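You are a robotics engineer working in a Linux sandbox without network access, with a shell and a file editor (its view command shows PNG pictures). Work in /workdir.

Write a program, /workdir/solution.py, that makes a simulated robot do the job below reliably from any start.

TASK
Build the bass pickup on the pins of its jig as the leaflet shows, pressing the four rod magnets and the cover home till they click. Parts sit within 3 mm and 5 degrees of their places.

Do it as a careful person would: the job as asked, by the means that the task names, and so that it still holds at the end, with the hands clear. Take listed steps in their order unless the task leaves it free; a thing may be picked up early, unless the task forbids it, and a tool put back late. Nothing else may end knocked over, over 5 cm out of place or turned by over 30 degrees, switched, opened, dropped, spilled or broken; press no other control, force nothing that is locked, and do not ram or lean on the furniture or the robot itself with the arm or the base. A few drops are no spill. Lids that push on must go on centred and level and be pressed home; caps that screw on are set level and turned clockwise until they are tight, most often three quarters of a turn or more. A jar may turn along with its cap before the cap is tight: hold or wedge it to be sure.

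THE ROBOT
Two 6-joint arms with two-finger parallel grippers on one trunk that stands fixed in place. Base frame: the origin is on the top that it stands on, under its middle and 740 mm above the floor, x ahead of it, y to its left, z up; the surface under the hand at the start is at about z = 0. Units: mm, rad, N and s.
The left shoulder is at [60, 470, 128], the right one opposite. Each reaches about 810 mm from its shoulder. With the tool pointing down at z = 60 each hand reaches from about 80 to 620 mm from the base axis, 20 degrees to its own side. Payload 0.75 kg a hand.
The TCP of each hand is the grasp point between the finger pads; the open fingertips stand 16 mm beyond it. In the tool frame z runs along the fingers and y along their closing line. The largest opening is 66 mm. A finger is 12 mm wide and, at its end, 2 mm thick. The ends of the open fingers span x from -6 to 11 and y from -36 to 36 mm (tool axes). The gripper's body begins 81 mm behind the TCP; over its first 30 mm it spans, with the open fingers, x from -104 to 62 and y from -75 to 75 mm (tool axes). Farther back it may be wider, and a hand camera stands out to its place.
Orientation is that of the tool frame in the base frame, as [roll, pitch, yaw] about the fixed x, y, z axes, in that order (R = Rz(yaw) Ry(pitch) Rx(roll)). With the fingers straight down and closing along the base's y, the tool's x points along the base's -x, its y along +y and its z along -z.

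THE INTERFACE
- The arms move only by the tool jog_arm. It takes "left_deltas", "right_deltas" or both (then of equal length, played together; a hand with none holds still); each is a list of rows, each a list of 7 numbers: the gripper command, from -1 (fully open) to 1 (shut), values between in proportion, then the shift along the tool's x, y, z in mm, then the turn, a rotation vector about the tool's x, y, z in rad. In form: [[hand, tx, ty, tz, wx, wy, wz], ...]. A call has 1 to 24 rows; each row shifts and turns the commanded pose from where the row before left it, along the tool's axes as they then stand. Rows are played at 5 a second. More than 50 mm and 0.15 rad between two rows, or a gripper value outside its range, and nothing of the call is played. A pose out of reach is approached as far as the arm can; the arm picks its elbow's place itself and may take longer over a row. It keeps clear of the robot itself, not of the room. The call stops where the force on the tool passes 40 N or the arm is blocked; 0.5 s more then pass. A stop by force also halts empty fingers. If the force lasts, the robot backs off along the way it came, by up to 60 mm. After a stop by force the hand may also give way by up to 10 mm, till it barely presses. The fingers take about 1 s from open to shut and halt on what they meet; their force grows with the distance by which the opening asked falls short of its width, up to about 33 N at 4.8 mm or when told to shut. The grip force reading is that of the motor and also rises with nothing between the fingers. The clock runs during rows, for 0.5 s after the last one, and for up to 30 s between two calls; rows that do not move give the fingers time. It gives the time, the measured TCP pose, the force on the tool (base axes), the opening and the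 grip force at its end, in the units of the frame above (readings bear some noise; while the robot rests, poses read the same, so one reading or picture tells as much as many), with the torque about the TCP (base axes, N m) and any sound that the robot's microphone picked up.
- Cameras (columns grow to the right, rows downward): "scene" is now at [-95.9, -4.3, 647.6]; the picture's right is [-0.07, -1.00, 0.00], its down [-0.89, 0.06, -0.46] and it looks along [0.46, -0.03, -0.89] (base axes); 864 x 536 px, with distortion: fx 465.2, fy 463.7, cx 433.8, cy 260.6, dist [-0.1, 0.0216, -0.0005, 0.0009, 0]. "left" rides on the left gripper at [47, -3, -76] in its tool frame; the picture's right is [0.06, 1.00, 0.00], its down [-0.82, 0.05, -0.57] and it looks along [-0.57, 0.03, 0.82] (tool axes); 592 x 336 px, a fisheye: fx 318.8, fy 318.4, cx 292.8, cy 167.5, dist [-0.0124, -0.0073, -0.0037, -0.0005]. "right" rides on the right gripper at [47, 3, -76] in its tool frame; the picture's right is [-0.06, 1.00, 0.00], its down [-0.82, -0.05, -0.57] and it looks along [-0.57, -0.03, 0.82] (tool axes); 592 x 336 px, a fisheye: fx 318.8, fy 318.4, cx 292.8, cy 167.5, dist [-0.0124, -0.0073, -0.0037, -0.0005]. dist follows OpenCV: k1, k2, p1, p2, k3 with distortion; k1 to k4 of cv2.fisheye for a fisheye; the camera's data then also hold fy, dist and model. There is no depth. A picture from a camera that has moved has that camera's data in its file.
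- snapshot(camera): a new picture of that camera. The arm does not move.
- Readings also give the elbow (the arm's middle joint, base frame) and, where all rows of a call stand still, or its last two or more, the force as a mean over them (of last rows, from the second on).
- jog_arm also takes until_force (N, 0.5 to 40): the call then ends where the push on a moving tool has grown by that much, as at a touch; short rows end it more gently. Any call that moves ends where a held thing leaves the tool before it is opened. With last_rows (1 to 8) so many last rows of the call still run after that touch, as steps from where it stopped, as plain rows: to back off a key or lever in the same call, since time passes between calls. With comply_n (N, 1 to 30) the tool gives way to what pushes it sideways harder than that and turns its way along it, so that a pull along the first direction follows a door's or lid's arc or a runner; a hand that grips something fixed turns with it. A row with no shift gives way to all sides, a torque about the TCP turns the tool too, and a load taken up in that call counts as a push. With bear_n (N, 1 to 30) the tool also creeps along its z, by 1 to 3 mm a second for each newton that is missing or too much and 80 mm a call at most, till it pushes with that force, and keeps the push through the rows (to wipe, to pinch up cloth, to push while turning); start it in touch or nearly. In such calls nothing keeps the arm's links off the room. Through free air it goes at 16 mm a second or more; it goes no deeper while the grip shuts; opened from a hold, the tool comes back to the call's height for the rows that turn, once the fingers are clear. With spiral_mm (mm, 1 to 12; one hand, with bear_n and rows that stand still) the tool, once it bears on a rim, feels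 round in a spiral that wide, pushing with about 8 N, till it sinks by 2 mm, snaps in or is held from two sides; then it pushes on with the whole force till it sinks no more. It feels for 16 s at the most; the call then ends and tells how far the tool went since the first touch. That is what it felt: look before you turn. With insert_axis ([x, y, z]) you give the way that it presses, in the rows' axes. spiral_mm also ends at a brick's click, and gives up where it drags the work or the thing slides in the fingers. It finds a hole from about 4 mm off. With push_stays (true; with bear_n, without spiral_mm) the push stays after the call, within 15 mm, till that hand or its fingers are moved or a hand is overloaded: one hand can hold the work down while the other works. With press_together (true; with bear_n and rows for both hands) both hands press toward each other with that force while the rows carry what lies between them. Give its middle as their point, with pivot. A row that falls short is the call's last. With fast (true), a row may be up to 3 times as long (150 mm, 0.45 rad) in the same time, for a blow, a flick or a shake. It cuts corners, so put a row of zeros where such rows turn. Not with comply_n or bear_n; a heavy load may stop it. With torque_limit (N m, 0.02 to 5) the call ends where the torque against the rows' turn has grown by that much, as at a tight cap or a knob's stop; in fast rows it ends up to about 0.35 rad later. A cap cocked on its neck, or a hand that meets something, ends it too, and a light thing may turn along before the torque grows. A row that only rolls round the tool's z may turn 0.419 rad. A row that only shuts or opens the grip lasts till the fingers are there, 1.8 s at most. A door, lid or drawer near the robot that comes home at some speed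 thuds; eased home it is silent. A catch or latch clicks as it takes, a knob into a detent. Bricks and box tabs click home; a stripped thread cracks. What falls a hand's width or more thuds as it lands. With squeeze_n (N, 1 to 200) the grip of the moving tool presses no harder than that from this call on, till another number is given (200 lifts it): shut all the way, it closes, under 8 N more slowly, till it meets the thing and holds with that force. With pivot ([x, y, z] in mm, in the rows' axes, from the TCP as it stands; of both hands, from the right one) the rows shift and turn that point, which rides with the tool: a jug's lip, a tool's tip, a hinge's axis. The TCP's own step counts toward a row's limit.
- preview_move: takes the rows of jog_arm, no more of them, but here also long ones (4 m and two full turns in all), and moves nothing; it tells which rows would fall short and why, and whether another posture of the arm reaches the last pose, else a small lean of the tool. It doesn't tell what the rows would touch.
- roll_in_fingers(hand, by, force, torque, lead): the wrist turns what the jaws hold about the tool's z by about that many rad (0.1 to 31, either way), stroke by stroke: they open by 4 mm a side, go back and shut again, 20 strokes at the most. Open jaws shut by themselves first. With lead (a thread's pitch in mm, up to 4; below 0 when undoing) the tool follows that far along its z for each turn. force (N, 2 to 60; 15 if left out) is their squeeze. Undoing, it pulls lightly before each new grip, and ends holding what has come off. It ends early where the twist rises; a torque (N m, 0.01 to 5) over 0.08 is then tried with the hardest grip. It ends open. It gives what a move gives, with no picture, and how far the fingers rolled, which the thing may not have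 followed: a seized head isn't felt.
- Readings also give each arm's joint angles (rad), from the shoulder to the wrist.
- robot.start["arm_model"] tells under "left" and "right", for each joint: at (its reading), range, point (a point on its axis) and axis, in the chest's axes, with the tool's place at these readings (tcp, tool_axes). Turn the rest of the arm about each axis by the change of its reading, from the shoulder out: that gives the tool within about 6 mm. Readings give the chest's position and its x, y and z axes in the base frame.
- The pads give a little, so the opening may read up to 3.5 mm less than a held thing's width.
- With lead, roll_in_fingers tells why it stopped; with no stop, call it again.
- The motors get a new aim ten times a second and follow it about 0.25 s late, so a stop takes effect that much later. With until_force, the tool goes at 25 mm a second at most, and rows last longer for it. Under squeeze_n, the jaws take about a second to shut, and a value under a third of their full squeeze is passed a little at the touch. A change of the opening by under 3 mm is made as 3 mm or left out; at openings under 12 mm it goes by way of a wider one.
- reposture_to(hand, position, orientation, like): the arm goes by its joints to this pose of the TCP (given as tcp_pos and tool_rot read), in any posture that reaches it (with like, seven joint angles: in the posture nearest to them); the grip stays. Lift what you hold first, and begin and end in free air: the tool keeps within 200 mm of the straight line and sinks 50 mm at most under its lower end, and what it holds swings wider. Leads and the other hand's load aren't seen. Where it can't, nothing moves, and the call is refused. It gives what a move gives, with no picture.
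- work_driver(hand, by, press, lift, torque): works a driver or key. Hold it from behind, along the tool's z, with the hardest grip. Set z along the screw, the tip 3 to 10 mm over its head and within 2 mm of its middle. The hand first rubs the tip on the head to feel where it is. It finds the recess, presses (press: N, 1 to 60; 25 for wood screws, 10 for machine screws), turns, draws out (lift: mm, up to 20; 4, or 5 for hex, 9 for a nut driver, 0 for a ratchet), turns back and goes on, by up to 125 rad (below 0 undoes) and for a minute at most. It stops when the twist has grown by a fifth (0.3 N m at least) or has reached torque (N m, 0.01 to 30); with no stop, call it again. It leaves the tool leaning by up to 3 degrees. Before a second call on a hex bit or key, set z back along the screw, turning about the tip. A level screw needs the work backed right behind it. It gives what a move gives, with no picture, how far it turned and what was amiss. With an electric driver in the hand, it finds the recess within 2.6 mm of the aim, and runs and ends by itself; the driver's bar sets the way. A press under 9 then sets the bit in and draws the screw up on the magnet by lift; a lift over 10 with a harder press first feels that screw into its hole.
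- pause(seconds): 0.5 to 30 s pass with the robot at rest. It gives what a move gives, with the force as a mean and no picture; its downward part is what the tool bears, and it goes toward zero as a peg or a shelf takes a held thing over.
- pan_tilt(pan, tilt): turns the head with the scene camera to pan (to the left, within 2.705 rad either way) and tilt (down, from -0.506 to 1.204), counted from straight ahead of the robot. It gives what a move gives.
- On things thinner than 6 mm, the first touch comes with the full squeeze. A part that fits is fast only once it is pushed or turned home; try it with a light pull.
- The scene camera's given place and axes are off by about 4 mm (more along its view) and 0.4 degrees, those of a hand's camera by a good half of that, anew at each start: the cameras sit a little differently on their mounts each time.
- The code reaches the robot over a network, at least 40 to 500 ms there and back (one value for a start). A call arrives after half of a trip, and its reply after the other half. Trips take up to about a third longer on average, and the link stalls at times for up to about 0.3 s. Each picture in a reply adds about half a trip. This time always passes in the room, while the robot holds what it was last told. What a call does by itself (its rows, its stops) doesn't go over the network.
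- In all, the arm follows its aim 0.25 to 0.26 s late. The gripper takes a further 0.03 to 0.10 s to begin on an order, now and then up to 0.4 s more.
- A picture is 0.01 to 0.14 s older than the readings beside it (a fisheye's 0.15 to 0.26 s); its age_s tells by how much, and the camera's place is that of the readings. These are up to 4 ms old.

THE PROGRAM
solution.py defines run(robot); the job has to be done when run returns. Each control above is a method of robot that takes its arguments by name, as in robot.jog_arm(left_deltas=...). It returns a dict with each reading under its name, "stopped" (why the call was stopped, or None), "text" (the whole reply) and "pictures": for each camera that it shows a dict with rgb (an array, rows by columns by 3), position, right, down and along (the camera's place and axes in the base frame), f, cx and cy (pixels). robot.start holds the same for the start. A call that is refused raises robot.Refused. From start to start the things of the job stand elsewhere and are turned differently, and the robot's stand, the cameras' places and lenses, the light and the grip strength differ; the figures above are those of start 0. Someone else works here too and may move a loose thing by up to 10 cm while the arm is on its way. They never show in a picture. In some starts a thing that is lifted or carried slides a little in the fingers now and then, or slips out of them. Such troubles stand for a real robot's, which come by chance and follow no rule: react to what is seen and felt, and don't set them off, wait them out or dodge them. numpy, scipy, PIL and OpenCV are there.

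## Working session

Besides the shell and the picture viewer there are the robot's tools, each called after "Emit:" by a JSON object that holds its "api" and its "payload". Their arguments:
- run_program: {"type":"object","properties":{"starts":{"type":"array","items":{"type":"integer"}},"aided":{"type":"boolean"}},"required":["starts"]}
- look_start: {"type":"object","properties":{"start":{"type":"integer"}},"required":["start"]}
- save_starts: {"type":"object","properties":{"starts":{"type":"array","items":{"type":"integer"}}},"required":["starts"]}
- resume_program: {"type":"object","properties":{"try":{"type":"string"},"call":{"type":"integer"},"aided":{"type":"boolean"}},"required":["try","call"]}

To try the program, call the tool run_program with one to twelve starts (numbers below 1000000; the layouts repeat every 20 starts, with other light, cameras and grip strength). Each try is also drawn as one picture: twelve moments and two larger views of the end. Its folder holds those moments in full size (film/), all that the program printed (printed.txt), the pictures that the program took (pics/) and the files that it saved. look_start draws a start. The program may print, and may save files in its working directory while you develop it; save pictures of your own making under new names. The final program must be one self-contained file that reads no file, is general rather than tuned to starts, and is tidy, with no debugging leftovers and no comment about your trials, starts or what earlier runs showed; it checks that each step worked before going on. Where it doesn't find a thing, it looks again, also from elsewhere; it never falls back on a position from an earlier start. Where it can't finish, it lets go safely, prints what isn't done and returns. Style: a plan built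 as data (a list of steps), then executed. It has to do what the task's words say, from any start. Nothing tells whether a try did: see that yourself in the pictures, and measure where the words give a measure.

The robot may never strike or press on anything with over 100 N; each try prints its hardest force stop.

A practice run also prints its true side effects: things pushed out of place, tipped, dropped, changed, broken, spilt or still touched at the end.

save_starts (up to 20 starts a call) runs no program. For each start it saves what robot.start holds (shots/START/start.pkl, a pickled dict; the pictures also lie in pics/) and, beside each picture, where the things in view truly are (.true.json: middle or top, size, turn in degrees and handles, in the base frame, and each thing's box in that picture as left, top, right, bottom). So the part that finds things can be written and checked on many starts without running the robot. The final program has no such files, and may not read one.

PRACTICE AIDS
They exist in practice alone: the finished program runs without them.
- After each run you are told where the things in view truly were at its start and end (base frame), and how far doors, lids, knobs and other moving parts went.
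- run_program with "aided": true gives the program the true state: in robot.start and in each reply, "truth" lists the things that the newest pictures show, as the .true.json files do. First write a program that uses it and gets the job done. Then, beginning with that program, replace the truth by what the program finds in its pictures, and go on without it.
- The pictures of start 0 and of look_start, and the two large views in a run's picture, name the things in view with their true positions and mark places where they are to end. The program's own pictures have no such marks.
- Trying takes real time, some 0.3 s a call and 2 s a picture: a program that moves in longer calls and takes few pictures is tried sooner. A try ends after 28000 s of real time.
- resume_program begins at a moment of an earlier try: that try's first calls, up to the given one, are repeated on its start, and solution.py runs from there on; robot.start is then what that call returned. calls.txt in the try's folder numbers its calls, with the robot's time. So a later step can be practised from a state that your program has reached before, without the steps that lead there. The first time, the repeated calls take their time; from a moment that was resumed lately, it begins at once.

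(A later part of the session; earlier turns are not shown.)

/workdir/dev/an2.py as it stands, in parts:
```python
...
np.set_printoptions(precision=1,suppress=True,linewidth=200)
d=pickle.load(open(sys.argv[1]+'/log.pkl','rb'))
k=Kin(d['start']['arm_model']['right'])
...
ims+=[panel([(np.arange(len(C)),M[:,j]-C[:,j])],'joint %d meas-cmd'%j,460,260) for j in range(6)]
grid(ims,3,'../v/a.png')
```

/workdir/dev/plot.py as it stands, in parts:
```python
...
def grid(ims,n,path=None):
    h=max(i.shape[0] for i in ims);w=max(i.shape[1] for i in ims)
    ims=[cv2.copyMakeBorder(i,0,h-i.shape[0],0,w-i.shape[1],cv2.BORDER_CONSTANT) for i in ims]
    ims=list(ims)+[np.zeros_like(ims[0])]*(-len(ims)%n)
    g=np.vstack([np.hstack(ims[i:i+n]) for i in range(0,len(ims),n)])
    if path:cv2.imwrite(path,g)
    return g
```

Emit:
{"api": "run_program", "payload": {"starts": [0,2], "aided": true}}

```text
start 0: the program ran to its end; ended at 133 s after 106 calls; force stops 0; side effects: none; picture: runs/008_start0/film.png
truly, at the start (base frame, mm): long bobbin plate middle [326.0, 187.0, 17.0], turned -94.0 degrees; copper coil middle [407.0, 69.0, 6.0], turned -7.0 degrees; short bobbin plate middle [406.0, 181.0, 17.0], turned -94.0 degrees; rod magnet middle [297.0, 49.0, 5.0], turned 12.0 degrees; rod magnet middle [460.0, -171.0, 5.0], turned -114.0 degrees; rod magnet middle [459.0, -259.0, 5.0], turned -48.0 degrees; rod magnet middle [516.0, -124.0, 5.0], turned -24.0 degrees; oval pickup cover middle [184.0, 5.0, 8.0], turned -115.0 degrees; ribbed parts board middle [366.0, 184.0, 8.0], turned -94.0 degrees; magnet rack middle [430.0, -279.0, 7.0], turned -51.0 degrees; leaflet middle [657.0, -37.0, 133.0], turned -95.0 degrees
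truly, at the end (base frame, mm): long bobbin plate middle [326.0, 187.0, 17.0], turned -94.0 degrees; copper coil middle [407.0, 69.0, 6.0], turned -7.0 degrees; short bobbin plate middle [406.0, 181.0, 17.0], turned -94.0 degrees; rod magnet middle [297.0, 49.0, 5.0], turned 12.0 degrees; rod magnet middle [460.0, -171.0, 5.0], turned -114.0 degrees; rod magnet middle [459.0, -259.0, 5.0], turned -48.0 degrees; rod magnet middle [516.0, -124.0, 5.0], turned -24.0 degrees; oval pickup cover middle [184.0, 5.0, 8.0], turned -115.0 degrees; ribbed parts board middle [366.0, 184.0, 8.0], turned -94.0 degrees; magnet rack middle [430.0, -279.0, 7.0], turned -51.0 degrees; leaflet middle [681.0, -38.0, 133.0], turned -90.0 degrees
copper coil STOP stopped in row 12 (right hand): the arm was blocked (hand on something outside); the commanded pose is now the measured one

start 2: the program ran to its end; ended at 146 s after 106 calls; force stops 0; side effects: none; picture: runs/008_start2/film.png
truly, at the start (base frame, mm): long bobbin plate middle [306.0, 349.0, 17.0], turned -116.0 degrees; copper coil middle [464.0, 75.0, 6.0], turned -161.0 degrees; short bobbin plate middle [378.0, 314.0, 17.0], turned -116.0 degrees; rod magnet middle [173.0, 76.0, 5.0], turned 43.0 degrees; rod magnet middle [197.0, -41.0, 5.0], turned 16.0 degrees; rod magnet middle [209.0, 74.0, 5.0], turned -26.0 degrees; rod magnet middle [283.0, 64.0, 5.0], turned 39.0 degrees; oval pickup cover middle [406.0, -77.0, 8.0], turned 40.0 degrees; ribbed parts board middle [342.0, 332.0, 8.0], turned -116.0 degrees; magnet rack middle [300.0, -140.0, 7.0], turned -90.0 degrees
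truly, at the end (base frame, mm): long bobbin plate middle [306.0, 349.0, 17.0], turned -116.0 degrees; copper coil middle [464.0, 75.0, 6.0], turned -161.0 degrees; short bobbin plate middle [378.0, 314.0, 17.0], turned -116.0 degrees; rod magnet middle [173.0, 76.0, 5.0], turned 43.0 degrees; rod magnet middle [197.0, -41.0, 5.0], turned 16.0 degrees; rod magnet middle [209.0, 74.0, 5.0], turned -26.0 degrees; rod magnet middle [283.0, 64.0, 5.0], turned 39.0 degrees; oval pickup cover middle [406.0, -77.0, 8.0], turned 40.0 degrees; ribbed parts board middle [342.0, 332.0, 8.0], turned -116.0 degrees; leaflet middle [644.0, 51.0, 133.0], turned -86.0 degrees; magnet rack middle [300.0, -140.0, 7.0], turned -90.0 degrees
```

```bash
cd /workdir/dev; cat > an3.py <<'EOF'
import pickle,numpy as np,sys
from plot import *
d=pickle.load(open(sys.argv[1]+'/log.pkl','rb'))
P=[e for e in d['log'] if 'pic' in e]
for tag in sorted(set(e['tag'] for e in P)):
    ims=[]
    for i,e in enumerate(P):
        if e['tag']==tag:
            im=e['pic']['rgb'][:,:,::-1].copy();cv2.putText(im,str(i),(5,330),0,0.6,(0,255,255),2);ims.append(im)
    grid(ims,3,'../v/%s_%s.png'%(sys.argv[2],tag.split()[-1] if 'plate' not in tag else tag.split()[0]))
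EOF
python3 an3.py ../runs/008_start0 s0; python3 an3.py ../runs/008_start2 s2; ls ../v
```

```text
a.png
leaf.png
m0.png
m1.png
m2.png
m3.png
m4.png
s0_coil.png
s0_cover.png
s0_jig.png
s0_long.png
s0_magnet.png
s0_rack.png
s0_scene.png
s0_short.png
s2_coil.png
s2_cover.png
s2_jig.png
s2_long.png
s2_magnet.png
s2_rack.png
s2_scene.png
s2_short.png
```

View /workdir/v/s0_jig.png

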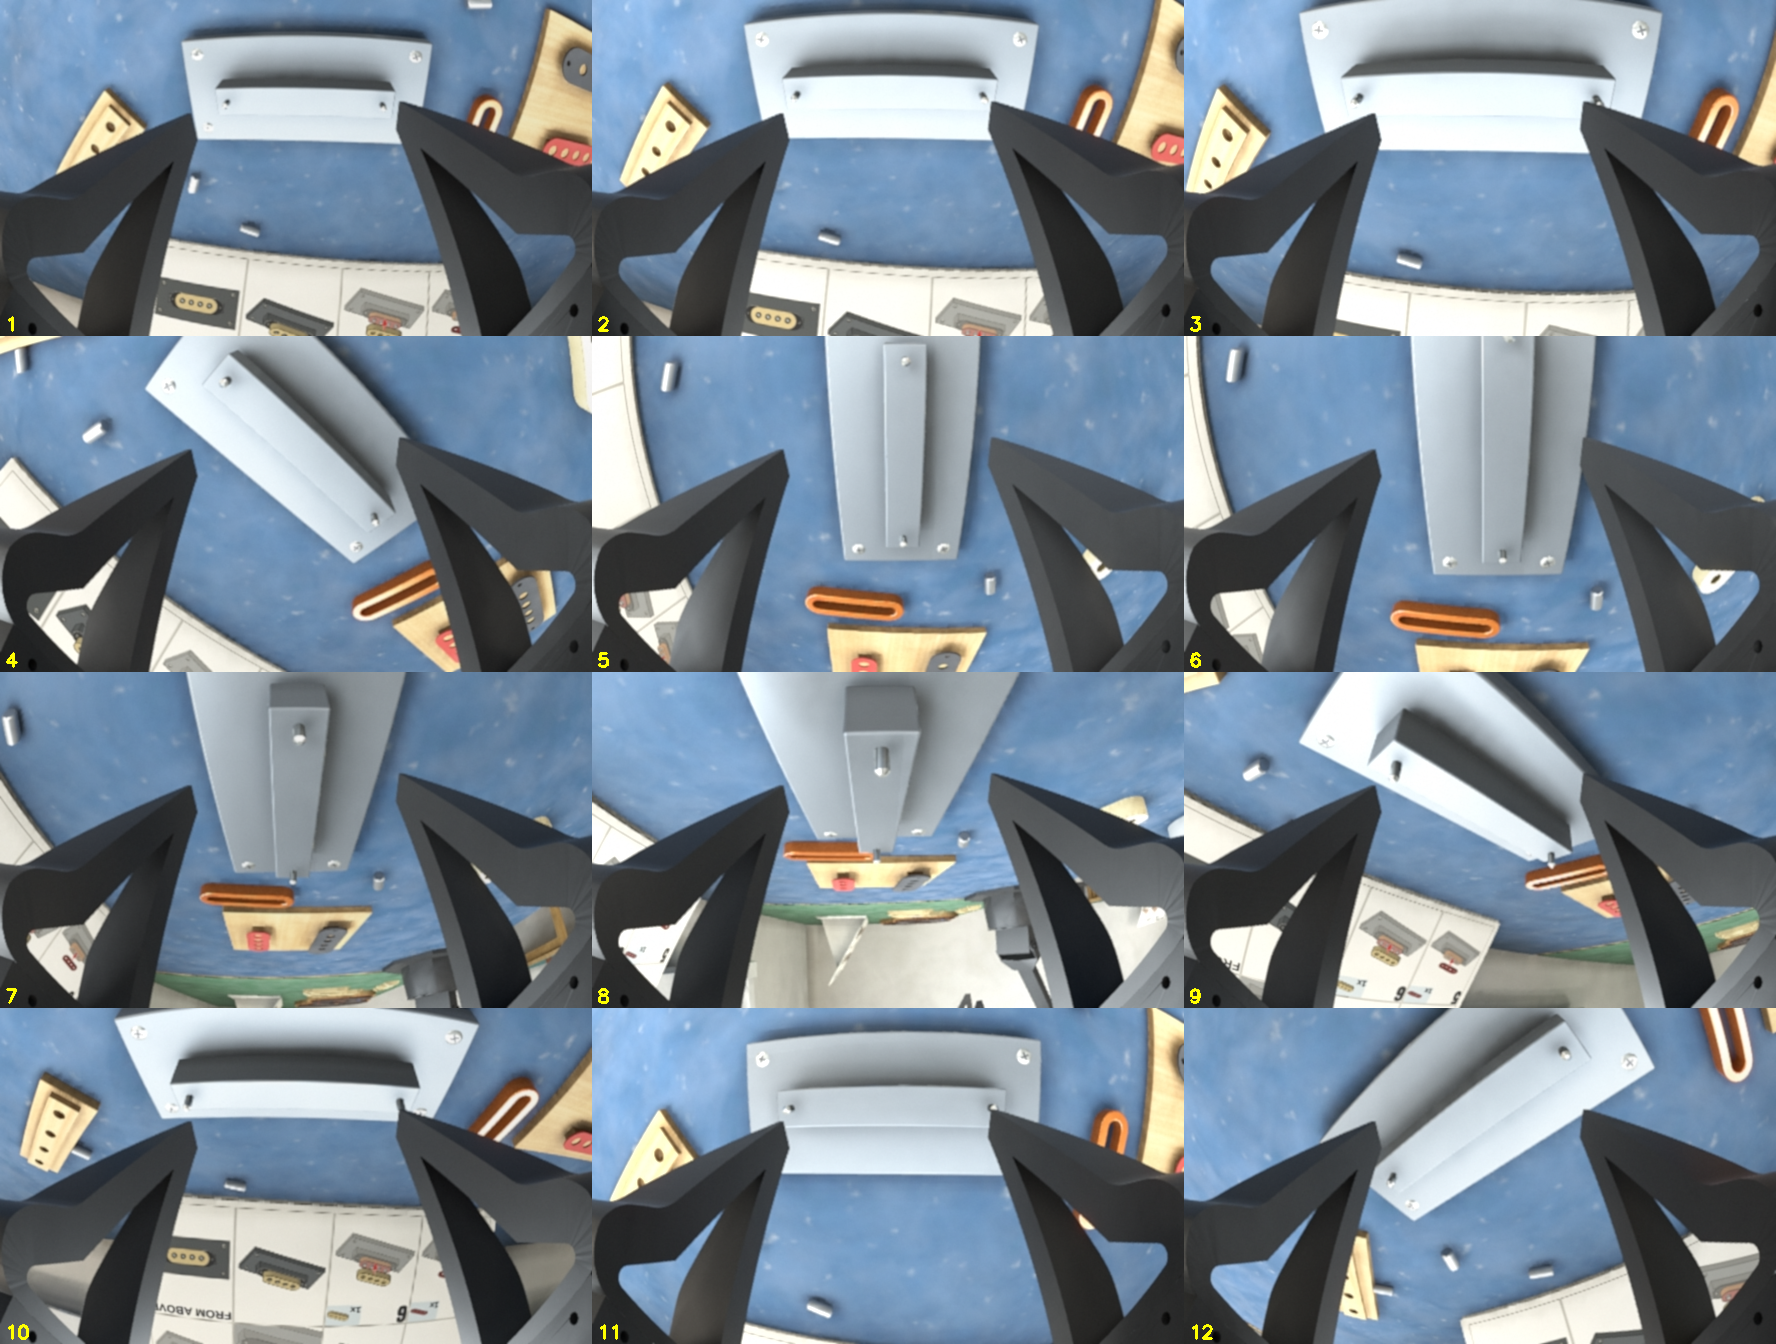

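View /workdir/v/s0_long.png

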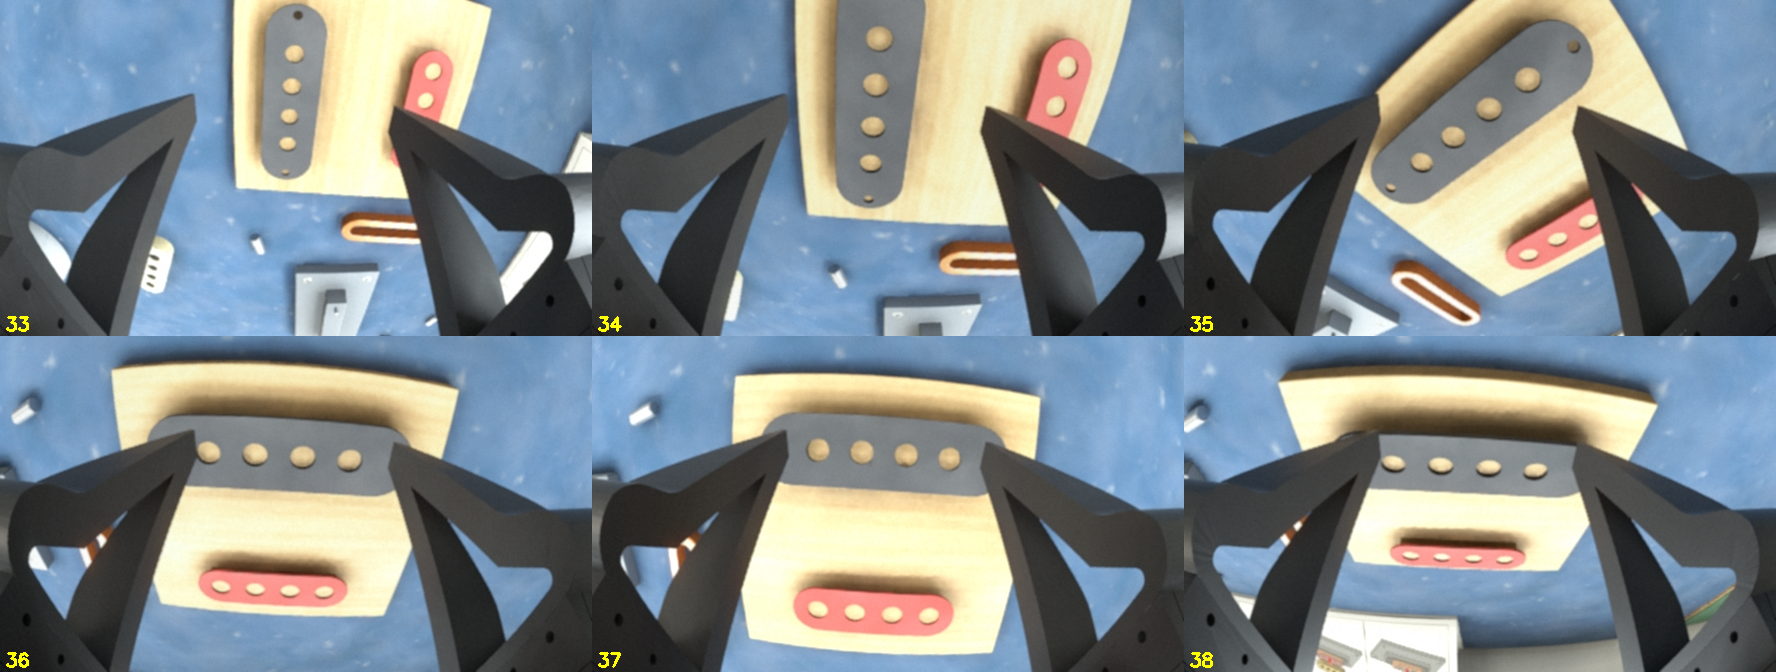

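```bash
cd /workdir/dev; cat > an4.py <<'EOF'
import pickle,numpy as np,sys
from plot import *
def L(p): return [e for e in pickle.load(open(p+'/log.pkl','rb'))['log'] if 'pic' in e]
A=L('../runs/008_start0');B=L('../runs/008_start2')
ims=[]
for P,idx in((A,[14,15,17,19,20,22,24,29,30]),(B,[19,20,22,29,30,32])):
    for i in idx:
        im=P[i]['pic']['rgb'][0:240,110:480,::-1].copy();im=cv2.resize(im,None,fx=1.3,fy=1.3,interpolation=cv2.INTER_CUBIC);cv2.putText(im,str(i),(5,300),0,0.6,(0,255,255),2);ims.append(im)
grid(ims,4,'../v/a.png')
EOF
python3 an4.py
```

```text
(no output)
```

View /workdir/v/a.png

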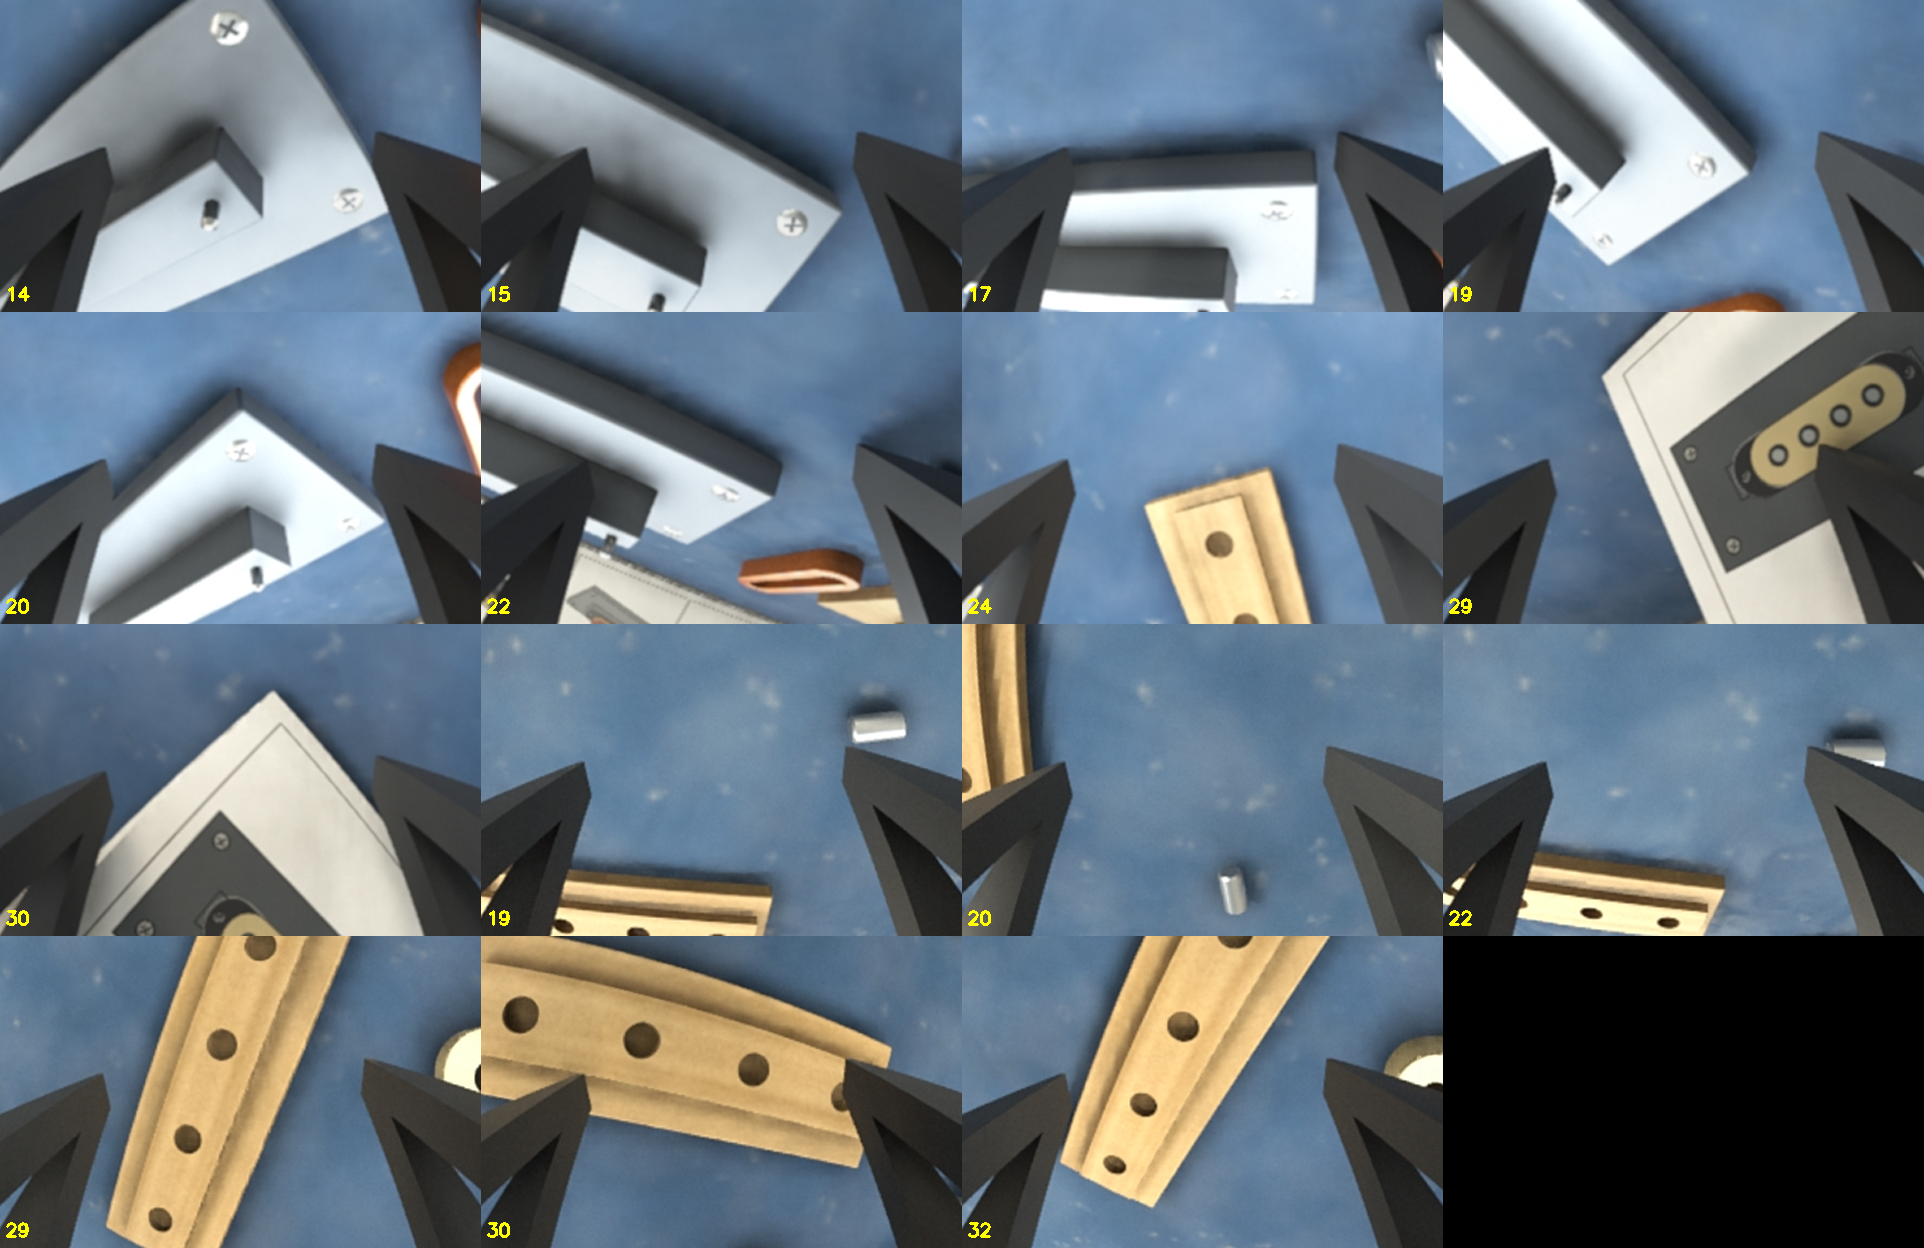

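```bash
cd /workdir/dev; cat > an5.py <<'EOF'
import pickle,numpy as np,sys
np.set_printoptions(precision=0,suppress=True,linewidth=200)
std=None
for run in ['008_start0','008_start2']:
    d=pickle.load(open('../runs/'+run+'/log.pkl','rb'));last=0
    for n,e in enumerate(d['log']):
        if 'pic' in e: continue
        r=e['r'];h=e['h']
        if std is None: std=set(r)|{'right joints allow a turn about the tool\'s z of','right_mean force','left_mean force'}
        err=np.array(r[h+'_tcp_pos'])-e['p']
        ex={k:v for k,v in r.items() if k not in std}
        if abs(np.linalg.norm(err)-last)>14 or ex or r['stopped']: print(run,n,e['tag'],e['p'],err,r[h+'_joint angles'],r[h+'_ft_force'],r['stopped'],ex)
        last=np.linalg.norm(err)
EOF
python3 an5.py | cut -c1-420
```

```text
008_start0 29  [407.  69. 170.] [-30. -83.   5.] [0.963, 0.916, 0.0, 0.274, 0.003, 1.941, 1.447] [-2.8, -5.2, -0.9] None {'right hand out of reach, approached as far as the arm can': 'row 2 (row 2: the arm is stretched; short by 3.0 mm and 0.017 rad)'}
008_start0 34 copper coil [406.  61.  51.] [-74. -75. -15.] [1.014, 0.799, 0.0, 0.972, 0.052, 1.471, 0.552] [1.7, 4.0, 1.2] stopped in row 12 (right hand): the arm was blocked (hand on something outside); the commanded pose is now the measured one {'stops so far': 1, 'stopped in row 12 (right hand)': 'the arm was blocked (hand on something outside); the commanded pose is now the measured one'}
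008_start0 36 copper coil [400.  62.  56.] [-67. -72. -10.] [1.018, 0.801, 0.0, 0.934, 0.051, 1.496, 1.225] [-7.0, -11.5, 0.0] None {'stops so far': 1}
008_start0 38 copper coil [388.  50.  48.] [-75. -58. -26.] [1.203, 0.747, 0.0, 1.161, -0.375, 1.295, 1.513] [4.9, 13.6, -0.7] None {'stops so far': 1}
008_start0 40  [388.  50. 170.] [-66. -48. -22.] [1.196, 0.71, 0.0, 0.799, -0.365, 1.649, 1.363] [-3.4, -6.7, -3.2] None {'stops so far': 1}
008_start0 41  [184.   5. 170.] [115.  26.  -6.] [1.23, 0.946, 0.0, 0.288, -0.316, 1.939, 1.468] [-3.2, -7.8, -0.9] None {'right hand out of reach, approached as far as the arm can': 'row 2 (row 2: the arm is stretched; short by 14.0 mm and 0.052 rad)', 'stops so far': 1}
008_start0 42 oval pickup cover [174. -17.  91.] [125.  15. -25.] [1.208, 0.733, 0.0, 1.019, -0.291, 1.48, 0.466] [5.6, 15.1, -0.3] None {'stops so far': 1}
008_start0 44 oval pickup cover [181.  -2.  51.] [140.   5.  -4.] [1.173, 0.778, 0.0, 1.0, -0.291, 1.419, 0.449] [-5.0, -11.4, 0.4] None {'stops so far': 1}
008_start0 46 oval pickup cover [177.   8.  51.] [147.   6.  -6.] [1.176, 0.829, 0.0, 0.911, -0.293, 1.45, 2.009] [-2.1, -4.4, 1.2] None {'stops so far': 1}
008_start0 48 oval pickup cover [177.  -2.  56.] [140.   6. -25.] [1.182, 0.817, 0.0, 0.986, -0.297, 1.428, 0.808] [5.1, 14.0, -1.1] None {'stops so far': 1}
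008_start0 50 oval pickup cover [165. -14.  48.] [142.  11. -21.] [1.3, 0.614, 0.0, 1.487, -0.757, 0.979, 1.227] [4.0, 10.1, -1.6] None {'stops so far': 1}
008_start0 52  [165. -14. 170.] [125.  16. -99.] [1.337, 0.552, 0.0, 1.435, -0.709, 1.089, 1.154] [-0.6, -0.4, -4.6] None {'right hand out of reach, approached as far as the arm can': "row 3 (row 3: the arm would meet the robot's body; short by 19.0 mm and 0.0 rad)", 'stops so far': 1}
008_start0 53  [ 430. -279.  170.] [  3. -47.  -4.] [0.487, 0.066, 0.0, 1.724, -0.255, 1.232, 0.906] [0.2, 0.0, -5.1] None {'stops so far': 1}
008_start0 54 magnet rack [ 445. -298.   91.] [ 18. -62.  21.] [0.37, 0.14, 0.0, 1.819, -0.258, 1.007, -1.405] [1.3, 1.7, 3.7] None {'stops so far': 1}
008_start0 56 magnet rack [ 435. -285.   51.] [ 33. -65.  20.] [0.391, 0.22, 0.0, 1.857, -0.286, 0.895, -1.344] [1.6, 0.0, 4.0] None {'stops so far': 1}
008_start0 58 magnet rack [ 424. -284.   51.] [ 35. -63.  10.] [0.408, 0.223, 0.0, 1.887, -0.297, 0.885, 0.255] [3.2, 1.2, -0.2] None {'stops so far': 1}
008_start0 60 magnet rack [ 423. -286.   56.] [ 33. -62.   4.] [0.408, 0.223, 0.0, 1.892, -0.297, 0.888, 0.154] [7.9, 2.0, -2.4] None {'stops so far': 1}
008_start0 62 magnet rack [ 411. -298.   48.] [ 30. -57.   2.] [0.38, 0.047, 0.0, 2.313, -0.78, 0.25, 0.606] [7.0, 3.6, -1.5] None {'stops so far': 1}
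008_start0 64  [ 411. -298.  170.] [ -1. -44.  -8.] [0.473, -0.253, 0.0, 2.194, -0.382, 0.651, 0.23] [1.1, 0.6, -5.2] None {'stops so far': 1}
008_start0 65  [ 516. -124.  170.] [ 51. -86.  28.] [0.562, 0.775, 0.0, 0.492, -0.257, 1.719, 0.85] [-11.9, -7.2, -3.9] None {'stops so far': 1}
008_start0 66 rod magnet [ 494. -114.   91.] [ 78. -91.   4.] [0.564, 0.789, 0.0, 0.817, -0.253, 1.436, 1.349] [15.1, 9.3, 1.9] None {'stops so far': 1}
008_start0 68 rod magnet [ 509. -121.   51.] [ 83. -98.  34.] [0.525, 0.803, 0.0, 0.827, -0.253, 1.365, 1.328] [-1.6, -0.1, 2.3] None {'stops so far': 1}
008_start0 70 rod magnet [ 513. -131.   51.] [  76. -101.   10.] [0.504, 0.806, 0.0, 0.894, -0.248, 1.332, -0.253] [2.8, 2.3, -3.3] None {'stops so far': 1}
008_start0 72 rod magnet [ 509. -131.   56.] [  77. -103.    8.] [0.506, 0.791, 0.0, 0.915, -0.248, 1.332, 0.115] [-1.2, -2.3, -4.2] None {'stops so far': 1}
008_start0 74 rod magnet [ 497. -143.   48.] [ 75. -97.   9.] [0.508, 0.489, 0.0, 1.585, -0.478, 0.555, 0.363] [9.1, 6.2, -2.1] None {'stops so far': 1}
008_start0 76  [ 497. -143.  200.] [ 39. -76.   0.] [0.593, 0.274, 0.0, 1.421, -0.37, 0.935, 0.248] [0.5, -0.1, -4.7] None {'stops so far': 1}
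008_start0 77  [ 200. -380.  220.] [-17.  43. -53.] [1.152, -0.595, 0.0, 2.339, -0.3, 1.431, 1.552] [3.4, 4.5, 1.2] None {'stops so far': 1}
008_start0 78  [200. 380. 170.] [ 2. -1.  5.] [0.565, -0.644, 0.0, 2.313, 0.003, 1.464, 0.564] [0.4, -1.6, 3.9] None {'stops so far': 1}
008_start0 79  [326. 187. 170.] [1. 2. 2.] [0.812, 0.112, 0.0, 1.62, 0.003, 1.415, 0.81] [-6.2, 6.9, -4.4] None {'stops so far': 1}
008_start0 80 long bobbin plate [328. 215. 104.] [ 2. -3.  2.] [0.761, 0.119, 0.0, 1.84, 0.002, 1.18, -0.874] [1.6, -1.9, 2.6] None {'stops so far': 1}
008_start0 82 long bobbin plate [327. 195.  54.] [ 5. -3.  4.] [0.794, 0.23, 0.0, 1.861, 0.002, 1.044, -0.843] [1.3, -1.0, 3.4] None {'stops so far': 1}
008_start0 84 long bobbin plate [319. 195.  59.] [ 3.  1. -7.] [0.806, 0.23, 0.0, 1.881, 0.002, 1.049, -0.054] [3.1, -2.8, -2.3] None {'stops so far': 1}
008_start0 86 long bobbin plate [318. 188.  54.] [ 1.  4. -1.] [0.82, 0.23, 0.0, 1.88, 0.002, 1.051, 0.747] [-2.0, 2.9, 0.9] None {'stops so far': 1}
008_start0 88 long bobbin plate [331. 187.  60.] [-0.  1.  2.] [0.705, 0.41, 0.0, 1.609, 0.202, 1.414, 0.578] [-8.3, 6.6, -0.9] None {'stops so far': 1}
008_start0 90 long bobbin plate [303. 189.  53.] [ 2. -0. -8.] [1.002, 0.126, 0.0, 2.105, -0.403, 0.77, 1.21] [4.1, -6.9, -2.0] None {'stops so far': 1}
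008_start0 92  [303. 189. 170.] [ -0.   2. -12.] [1.005, -0.052, 0.0, 1.906, -0.311, 1.131, 1.047] [0.2, -0.2, -5.0] None {'stops so far': 1}
008_start0 93  [406. 181. 170.] [-2.  1.  1.] [0.698, 0.316, 0.0, 1.335, 0.0, 1.494, 0.703] [-8.2, 6.4, -4.4] None {'stops so far': 1}
008_start0 94 short bobbin plate [408. 209. 104.] [ 3. -2.  4.] [0.642, 0.323, 0.0, 1.539, 0.002, 1.283, -0.995] [2.3, -2.6, 2.9] None {'stops so far': 1}
008_start0 96 short bobbin plate [407. 189.  54.] [ 3. -1.  4.] [0.679, 0.41, 0.0, 1.576, 0.003, 1.152, -0.962] [1.5, -1.0, 2.8] None {'stops so far': 1}
008_start0 98 short bobbin plate [399. 189.  59.] [ 2. -0. -6.] [0.689, 0.41, 0.0, 1.597, 0.002, 1.154, -0.164] [1.0, 0.0, -1.4] None {'stops so far': 1}
008_start0 100 short bobbin plate [398. 182.  54.] [-0.  0. -1.] [0.705, 0.41, 0.0, 1.595, 0.003, 1.147, 0.637] [-3.6, 3.2, 0.7] None {'stops so far': 1}
008_start0 102 short bobbin plate [411. 181.  60.] [-0.  0.  0.] [0.611, 0.632, 0.0, 1.236, 0.18, 1.58, 0.513] [-10.8, 6.7, -1.0] None {'stops so far': 1}
008_start0 104 short bobbin plate [383. 183.  53.] [ 2.  2. -9.] [0.827, 0.271, 0.0, 1.894, -0.335, 0.778, 0.974] [7.9, -7.7, -1.9] None {'stops so far': 1}
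008_start2 3  [340.  80. 200.] [-23. -76.  -2.] [1.079, 0.873, 0.0, 0.274, -0.014, 2.009, 1.072] [-3.9, -7.1, -1.9] None {'right hand out of reach, approached as far as the arm can': 'row 15 (row 15: the arm is stretched; short by 23.0 mm and 0.0 rad)'}
008_start2 29  [464.  75. 170.] [-130.  -63.   -1.] [1.058, 0.942, 0.0, 0.246, -0.014, 1.962, 1.581] [-2.8, -5.4, -0.3] None {'right hand out of reach, approached as far as the arm can': 'row 2 (row 2: the arm is stretched; short by 12.0 mm and 0.052 rad)'}
008_start2 41  [406. -77. 170.] [-196.  -10.  -11.] [1.208, 0.209, 0.0, 1.529, -0.021, 1.433, 1.723] [3.9, 9.8, 0.6] None {}
008_start2 50 oval pickup cover [387. -96.  48.] [-195.   -3.   -7.] [1.337, 0.241, 0.0, 1.927, -0.274, 0.916, 1.23] [1.9, 9.2, -1.2] None {'right hand out of reach, approached as far as the arm can': "row 3 (row 3: the arm would meet the robot's body; short by 4.0 mm and 0.087 rad)"}
008_start2 52  [387. -96. 170.] [-175.    5.  -15.] [1.292, 0.133, 0.0, 1.667, -0.223, 1.269, 1.079] [-0.5, 0.4, -5.2] None {}
008_start2 54 magnet rack [ 300. -164.   91.] [-181.   79.   92.] [1.337, 0.175, 0.0, 1.508, 0.159, 1.566, 1.751] [0.9, 4.7, 2.3] None {'right hand out of reach, approached as far as the arm can': "row 2 (row 2: the arm would meet the robot's body; short by 6.0 mm and 0.105 rad)"}
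008_start2 58 magnet rack [ 292. -140.   51.] [-160.   46.   88.] [1.3, 0.188, 0.0, 1.641, 0.161, 1.429, 3.049] [-3.2, -8.7, -2.5] None {'right hand out of reach, approached as far as the arm can': 'row 13 (row 13: joint 6 at its end (1 is at the shoulder); short by 1.0 mm and 0.087 rad)'}
008_start2 62 magnet rack [ 281. -159.   48.] [-155.   69.   96.] [1.337, 0.216, 0.0, 1.583, 0.117, 1.492, 2.325] [-1.9, -10.1, -2.4] None {'right hand out of reach, approached as far as the arm can': "row 2 (row 2: the arm would meet the robot's body; short by 5.0 mm and 0.105 rad)"}
008_start2 64  [ 281. -159.  170.] [-112.   43.   71.] [1.22, 0.171, 0.0, 1.325, 0.103, 1.84, 2.246] [0.1, -0.3, -3.9] None {}
008_start2 65  [283.  64. 170.] [  80. -231.   -8.] [0.595, 0.351, 0.0, 1.381, 0.417, 1.597, 2.386] [-6.7, -6.7, -1.5] None {}
008_start2 66 rod magnet [264.  49.  91.] [  68. -176.   12.] [0.707, 0.391, 0.0, 1.518, 0.445, 1.375, 1.74] [0.3, -0.2, 2.5] None {}
008_start2 74 rod magnet [264.  45.  48.] [  47. -161.   15.] [0.93, 0.476, 0.0, 1.463, 0.052, 1.388, 1.923] [-5.6, -8.7, -1.5] None {}
008_start2 76  [264.  45. 200.] [ 102. -196.  -13.] [0.794, 0.459, 0.0, 1.075, 0.028, 1.826, 1.805] [-3.1, -2.3, -5.0] None {}
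008_start2 77  [ 200. -380.  220.] [-89. 334. 118.] [1.283, 0.311, 0.0, 0.817, 0.4, 1.974, 3.042] [0.4, -4.6, -5.7] None {'right hand out of reach, approached as far as the arm can': 'row 12 (row 12: joint 6 at its end (1 is at the shoulder); short by 30.0 mm and 0.07 rad)'}
008_start2 78  [200. 380. 170.] [ 1. -1.  4.] [0.576, -0.648, 0.0, 2.318, -0.003, 1.461, 0.576] [0.1, -1.5, 4.6] None {}
```

```bash
cd /workdir/dev; cat > p1_geom.py <<'EOF'
import cv2
import numpy as np
from scipy import ndimage
from scipy.spatial import ConvexHull

UP = np.array([0.0, 0.0, 1.0])
DEG = np.pi / 180


# ---------------------------------------------------------------- geometry

def turn(vector):
    return cv2.Rodrigues(np.asarray(vector, float).reshape(3, 1))[0]


def turn_vector(rotation):
    skew = np.array([rotation[2, 1] - rotation[1, 2], rotation[0, 2] - rotation[2, 0],
                     rotation[1, 0] - rotation[0, 1]]) / 2
    if np.trace(rotation) > 2.99:
        return skew * (1 + skew @ skew / 6)
    return cv2.Rodrigues(np.ascontiguousarray(rotation))[0].ravel()


def about_x(angle):
    c, s = np.cos(angle), np.sin(angle)
    return np.array([[1, 0, 0], [0, c, -s], [0, s, c]])


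def about_y(angle):
    c, s = np.cos(angle), np.sin(angle)
    return np.array([[c, 0, s], [0, 1, 0], [-s, 0, c]])


def about_z(angle):
    c, s = np.cos(angle), np.sin(angle)
    return np.array([[c, -s, 0], [s, c, 0], [0, 0, 1]])


def frame(position=(0, 0, 0), rotation=np.eye(3)):
    pose = np.eye(4)
    pose[:3, :3] = rotation
    pose[:3, 3] = position
    return pose


def inverse(pose):
    return frame(-pose[:3, :3].T @ pose[:3, 3], pose[:3, :3].T)


def apply(pose, points):
    return np.asarray(points, float) @ pose[:3, :3].T + pose[:3, 3]


def shifted(pose, shift):
    return frame(pose[:3, 3] + shift, pose[:3, :3])


def nudged(pose, step):
    """The pose moved by step[:3] and turned about its own origin by step[3:], in the outer axes."""
    return frame(pose[:3, 3] + step[:3], turn(step[3:]) @ pose[:3, :3])


def offset(pose, reference):
    """The step that nudges the reference to the pose."""
    return np.r_[pose[:3, 3] - reference[:3, 3], turn_vector(pose[:3, :3] @ reference[:3, :3].T)]


def flat(x, y, z, yaw):
    return frame((x, y, z), about_z(yaw))


def yaw_of(pose):
    return np.arctan2(pose[1, 0], pose[0, 0])


def tilt_of(pose):
    return np.arccos(np.clip(pose[2, 2], -1, 1))


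def wrap(angle, period=2 * np.pi):
    return (angle + period / 2) % period - period / 2


def norm(vector):
    return float(np.linalg.norm(vector))


def unit(vectors):
    return vectors / np.maximum(np.linalg.norm(vectors, axis=-1, keepdims=True), 1e-9)


def cross_matrix(v):
    return np.array([[0, -v[2], v[1]], [v[2], 0, -v[0]], [-v[1], v[0], 0]])


def tool_axes(heading, lean=0.0):
    """Fingers down, the camera looking toward the heading; a positive lean raises the camera's side."""
    return about_z(heading) @ about_y(np.pi + lean)


class Chain:
    """The kinematics of one arm: waist, shoulder, elbow and a wrist of three meeting axes."""

    JOINTS = [0, 1, 3, 4, 5, 6]

    def __init__(self, model, chest):
        at = np.array(model["at"])[self.JOINTS]
        points = np.array(model["point"])[self.JOINTS] + chest
        self.limits = np.array(model["range"])[self.JOINTS]
        self.side = np.sign(model["axis"][0][2])
        self.shoulder = points[1]
        self.upper = norm(points[2] - points[1])
        self.fore = norm(points[4] - points[2])
        self.hand = norm(np.array(model["tcp"]) + chest - points[4])
        azimuth = self.side * at[0]
        outward = np.array([np.cos(azimuth), np.sin(azimuth), 0])
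        self.crank = np.arctan2((points[2] - points[1]) @ outward, points[2, 2] - points[1, 2]) - at[1]

    def links(self, q):
        """The tool's pose, and each joint's axis and a point on it."""
        waist = about_z(self.side * q[0])
        fore = waist @ about_y(q[1] + q[2])
        rolled = fore @ about_z(self.side * q[3])
        tool = rolled @ about_y(q[4]) @ about_z(self.side * q[5])
        bend = q[1] + self.crank
        elbow = self.shoulder + waist @ [self.upper * np.sin(bend), 0, self.upper * np.cos(bend)]
        wrist = elbow + self.fore * fore[:, 2]
        axes = np.array([self.side * UP, waist[:, 1], waist[:, 1], self.side * fore[:, 2], rolled[:, 1],
                         self.side * tool[:, 2]])
        points = np.array([self.shoulder, self.shoulder, elbow, wrist, wrist, wrist])
        return frame(wrist + self.hand * tool[:, 2], tool), axes, points

    def pose(self, q):
        return self.links(q)[0]

    def jacobian(self, q, point):
        _, axes, points = self.links(q)
        return np.hstack([np.cross(axes, point - points), axes]).T

    def joints(self, pose, near=None):
        """The elbow-up angles for a pose, limits aside; None beyond the arm's length."""
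        reach = pose[:3, 3] - self.hand * pose[:3, 2] - self.shoulder
        azimuth = np.arctan2(reach[1], reach[0])
        cosine = (reach @ reach - self.upper ** 2 - self.fore ** 2) / (2 * self.upper * self.fore)
        if abs(cosine) >= 1:
            return None
        bend = np.arccos(cosine)
        upper = (np.arctan2(np.hypot(*reach[:2]), reach[2])
                 - np.arctan2(self.fore * np.sin(bend), self.upper + self.fore * cosine))
        wrist = (about_z(azimuth) @ about_y(upper + bend)).T @ pose[:3, :3]
        q = np.array([self.side * azimuth, upper - self.crank, bend + self.crank,
                      self.side * np.arctan2(wrist[1, 2], wrist[0, 2]),
                      np.arctan2(np.hypot(wrist[0, 2], wrist[1, 2]), wrist[2, 2]),
                      self.side * np.arctan2(wrist[2, 1], -wrist[2, 0])])
        if near is not None:
            q[5] = near[5] + wrap(q[5] - near[5])
        return q

    def slack(self, q):
        """How far the angles are from their ends, a stretched elbow and a straight wrist."""
        if q is None:
            return -1.0
        return min((q - self.limits[:, 0]).min(), (self.limits[:, 1] - q).min(),
                   q[2] - self.crank - 0.2, q[4] - 0.25, 2.0 - abs(q[3]))
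EOF
cat > exp2.py <<'EOF'
import pickle
LOG=[]
def rpose(r,h):
    a=r[h+'_tool_rot'];return frame(r[h+'_tcp_pos'],about_z(a[2])@about_y(a[1])@about_x(a[0]))
def euler(R): return [float(np.arctan2(R[2,1],R[2,2])),float(-np.arcsin(R[2,0])),float(np.arctan2(R[1,0],R[0,0]))]
class A:
    def __init__(s,robot,h):
        s.robot=robot;s.h=h;s.r=robot.start;s.k=Chain(robot.start['arm_model'][h],np.array(robot.start['chest position']));s.cmd=rpose(s.r,h);s.g=-1.
    def rows(s,poses):
        out=[];c=s.cmd
        for p in poses:
            d=inverse(c)@p;out.append([float(x) for x in np.r_[s.g,d[:3,3],turn_vector(d[:3,:3])]]);c=p
        return out
    def play(s,poses,tag='',**kw):
        for i in range(0,len(poses),24):
            s.r=r=s.robot.jog_arm(**{s.h+'_deltas':s.rows(poses[i:i+24])},**kw);s.cmd=poses[i:i+24][-1]
            LOG.append(dict(h=s.h,tag=tag,cmd=s.cmd,r={k:v for k,v in r.items() if k!='pictures'}))
            short=[v for k,v in r.items() if 'out of reach' in k]
            if r['stopped'] or short:
                print(tag,'STOP',r['stopped'],short);s.cmd=rpose(r,s.h);return False
        return True
    def path(s,T,step=35):
        q0=s.k.joints(s.cmd);q1=s.k.joints(T)
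        if s.k.slack(q1)<0.03: return None
        n=1
        while True:
            P=[s.k.pose(q0+(q1-q0)*i/n) for i in range(n+1)]
            o=np.array([offset(b,a) for a,b in zip(P,P[1:])])
            if np.linalg.norm(o[:,:3],axis=1).max()<step and np.linalg.norm(o[:,3:],axis=1).max()<0.14: return P[1:]
            n+=1
    def go(s,T,tag='',still=2,check=True):
        P=s.path(T)
        if P is None: print(tag,'no ik');return False
        if check:
            sub=P[::-max(1,-(-len(P)//24))][::-1]
            r=s.robot.preview_move(**{s.h+'_deltas':s.rows(sub)})
            if 'short' in r['text']: print(tag,r['text'][:150]);return False
        return s.play(P+[P[-1]]*still,tag)
    def snap(s,tag='',cam=None):
        cam=cam or s.h
        r=s.robot.snapshot(camera=cam)
        LOG.append(dict(h=s.h,tag=tag,pic=r['pictures'][cam],cam=cam,cmd=s.cmd,truth=r.get('truth'),r={k:v for k,v in s.r.items() if k!='pictures'}))
    def park(s):
        s.go(s.k.pose([0.0,-0.55,1.9,0,1.6,0]),'park')
def run(robot):
    try: run_(robot)
    finally: pickle.dump(dict(start=robot.start,log=LOG),open('log.pkl','wb'))
EOF
cat > e_views.py <<'EOF'
def run_(robot):
    R=A(robot,'right');L=A(robot,'left')
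    L.park();R.park();print(robot.pan_tilt(pan=0,tilt=1.05)['head pan, tilt']);R.snap('scene','scene')
    tr=LOG[-1]['truth'];T={t['name']:t for t in tr}
    jig={-95.9:(376,-64),-102.2:(312,20),-97.2:(270,20),-103.8:(280,-30),-98.1:(370,-115)}
    J=np.array(jig[round(robot.start['pictures']['scene']['position'][0],1)],float)
    def views(a,tag,xy,z,vs):
        for yaw,lean,d in vs:
            Rm=tool_axes(yaw*DEG,lean*DEG)
            tip=np.r_[xy,z]-Rm@np.array([-0.45*d,0,d])
            tip[2]=max(tip[2],z+25+0.5*abs(lean))
            if a.go(frame(tip-Rm[:,2]*16,Rm),tag): a.snap(tag)
    def over(a,xy):
        a.go(shifted(a.cmd,[0,0,max(0,110-a.cmd[2,3])]),'up',0)
        az=np.arctan2(*(xy-a.k.shoulder[:2])[::-1]);far=norm(xy-a.k.shoulder[:2])>520
        return a.go(frame(np.r_[xy,120],tool_axes(az,-0.4 if far else 0)),'over',0)
    for a,s in((R,1),(L,-1)):
        over(a,np.array([230,-s*200.]))
        for g in(-1,-0.5,0,0.4,0.72,1,-1):
            a.g=g;a.play([a.cmd]*7);a.snap('finger')
        if over(a,J):
            views(a,'jig',J,30,[(s*y,l,d) for y,l,d in[(0,0,70),(45,0,50),(90,0,50),(90,-25,50),(135,0,50),(-20,20,50),(-60,20,50),(-90,20,40),(-90,45,40),(-60,45,40),(-120,40,40),(-90,0,60),(30,-25,50),(90,-38,40)]])
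        names=['copper coil','oval pickup cover','magnet rack'] if s>0 else ['long bobbin plate','short bobbin plate']
        for t in [T[n] for n in names]+[t for t in tr if t['name']=='rod magnet' and t['centre'][0]<400 and s>0][:2]:
            xy=np.array(t['centre'][:2])
            if not over(a,xy): continue
            az=np.arctan2(*(xy-a.k.shoulder[:2])[::-1])/DEG
            y=az+wrap(t['yaw']-az+(90 if t['name']=='rod magnet' else 0),180)
            views(a,t['name'],xy,15,[(y,0,60),(y,0,25),(y,-30,30),(y+60,0,30),(y-90,15,30),(y+180*np.sign(az-y),30,30)])
        over(a,np.array([230,-s*300.]));a.park()
EOF
cat p1_geom.py exp2.py e_views.py > ../solution.py
python3 - <<'EOF'
import pickle,sys
exec(open('/workdir/dev/p1_geom.py').read())
exec(open('/workdir/dev/exp2.py').read())
d=pickle.load(open('/workdir/runs/008_start0/log.pkl','rb'))
for h in('left','right'):
    k=Chain(d['start']['arm_model'][h],np.array(d['start']['chest position']));print(k.upper,k.fore,k.hand,k.crank,k.pose([0.0,-0.55,1.9,0,1.6,0])[:3,3])
    E=[]
    for e in d['log']:
        if e['h']==h:
            q=np.array(e['r'][h+'_joint angles'])[Chain.JOINTS];E.append(k.joints(rpose(e['r'],h))-q)
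    print(np.abs(E).max(0))
import cv2
for i in (4,10,11,9):
    s=pickle.load(open(f'/workdir/shots/{i}/start.pkl','rb'));p=s['pictures']['scene']
    u={4:(463,191),10:(433,233),11:(481,152),9:(459,186)}[i]
    x=cv2.undistortPoints(np.array([[u]],float),np.array([[p['f'],0,p['cx']],[0,p['fy'],p['cy']],[0,0,1]]),p['dist']).ravel()
    v=p['right']*x[0]+p['down']*x[1]+p['along'];print(i,p['position']+v*(12-p['position'][2])/v[2])
EOF
```

```text
305.8650355957673 300.01441632028286 199.71364500203785 0.1957514742931303 [284.76088302 469.8        284.61892737]
[0.00164249 0.0026196  0.00363327 0.00332135 0.00325971 0.00317041]
305.86490481910477 300.00888320181457 199.7132694639993 0.19603886148341576 [ 284.83790608 -470.2         284.64844157]
[0.00301335 0.01213541 0.02434101 0.00457065 0.01240948 0.00659527]
4 [313.81913532  29.40167994  12.        ]
10 [274.3210141   35.08983442  12.        ]
11 [324.77123312 -27.52856813  12.        ]
9 [360.97291256 -68.48305718  12.        ]
```

```bash
cd /workdir/dev; sed -i 's/-102.2:(312,20),-97.2:(270,20),-103.8:(280,-30),-98.1:(370,-115)/-102.2:(314,29),-97.2:(274,35),-103.8:(325,-28),-98.1:(361,-68)/' e_views.py; cat p1_geom.py exp2.py e_views.py > ../solution.py
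```

```text
(no output)
```

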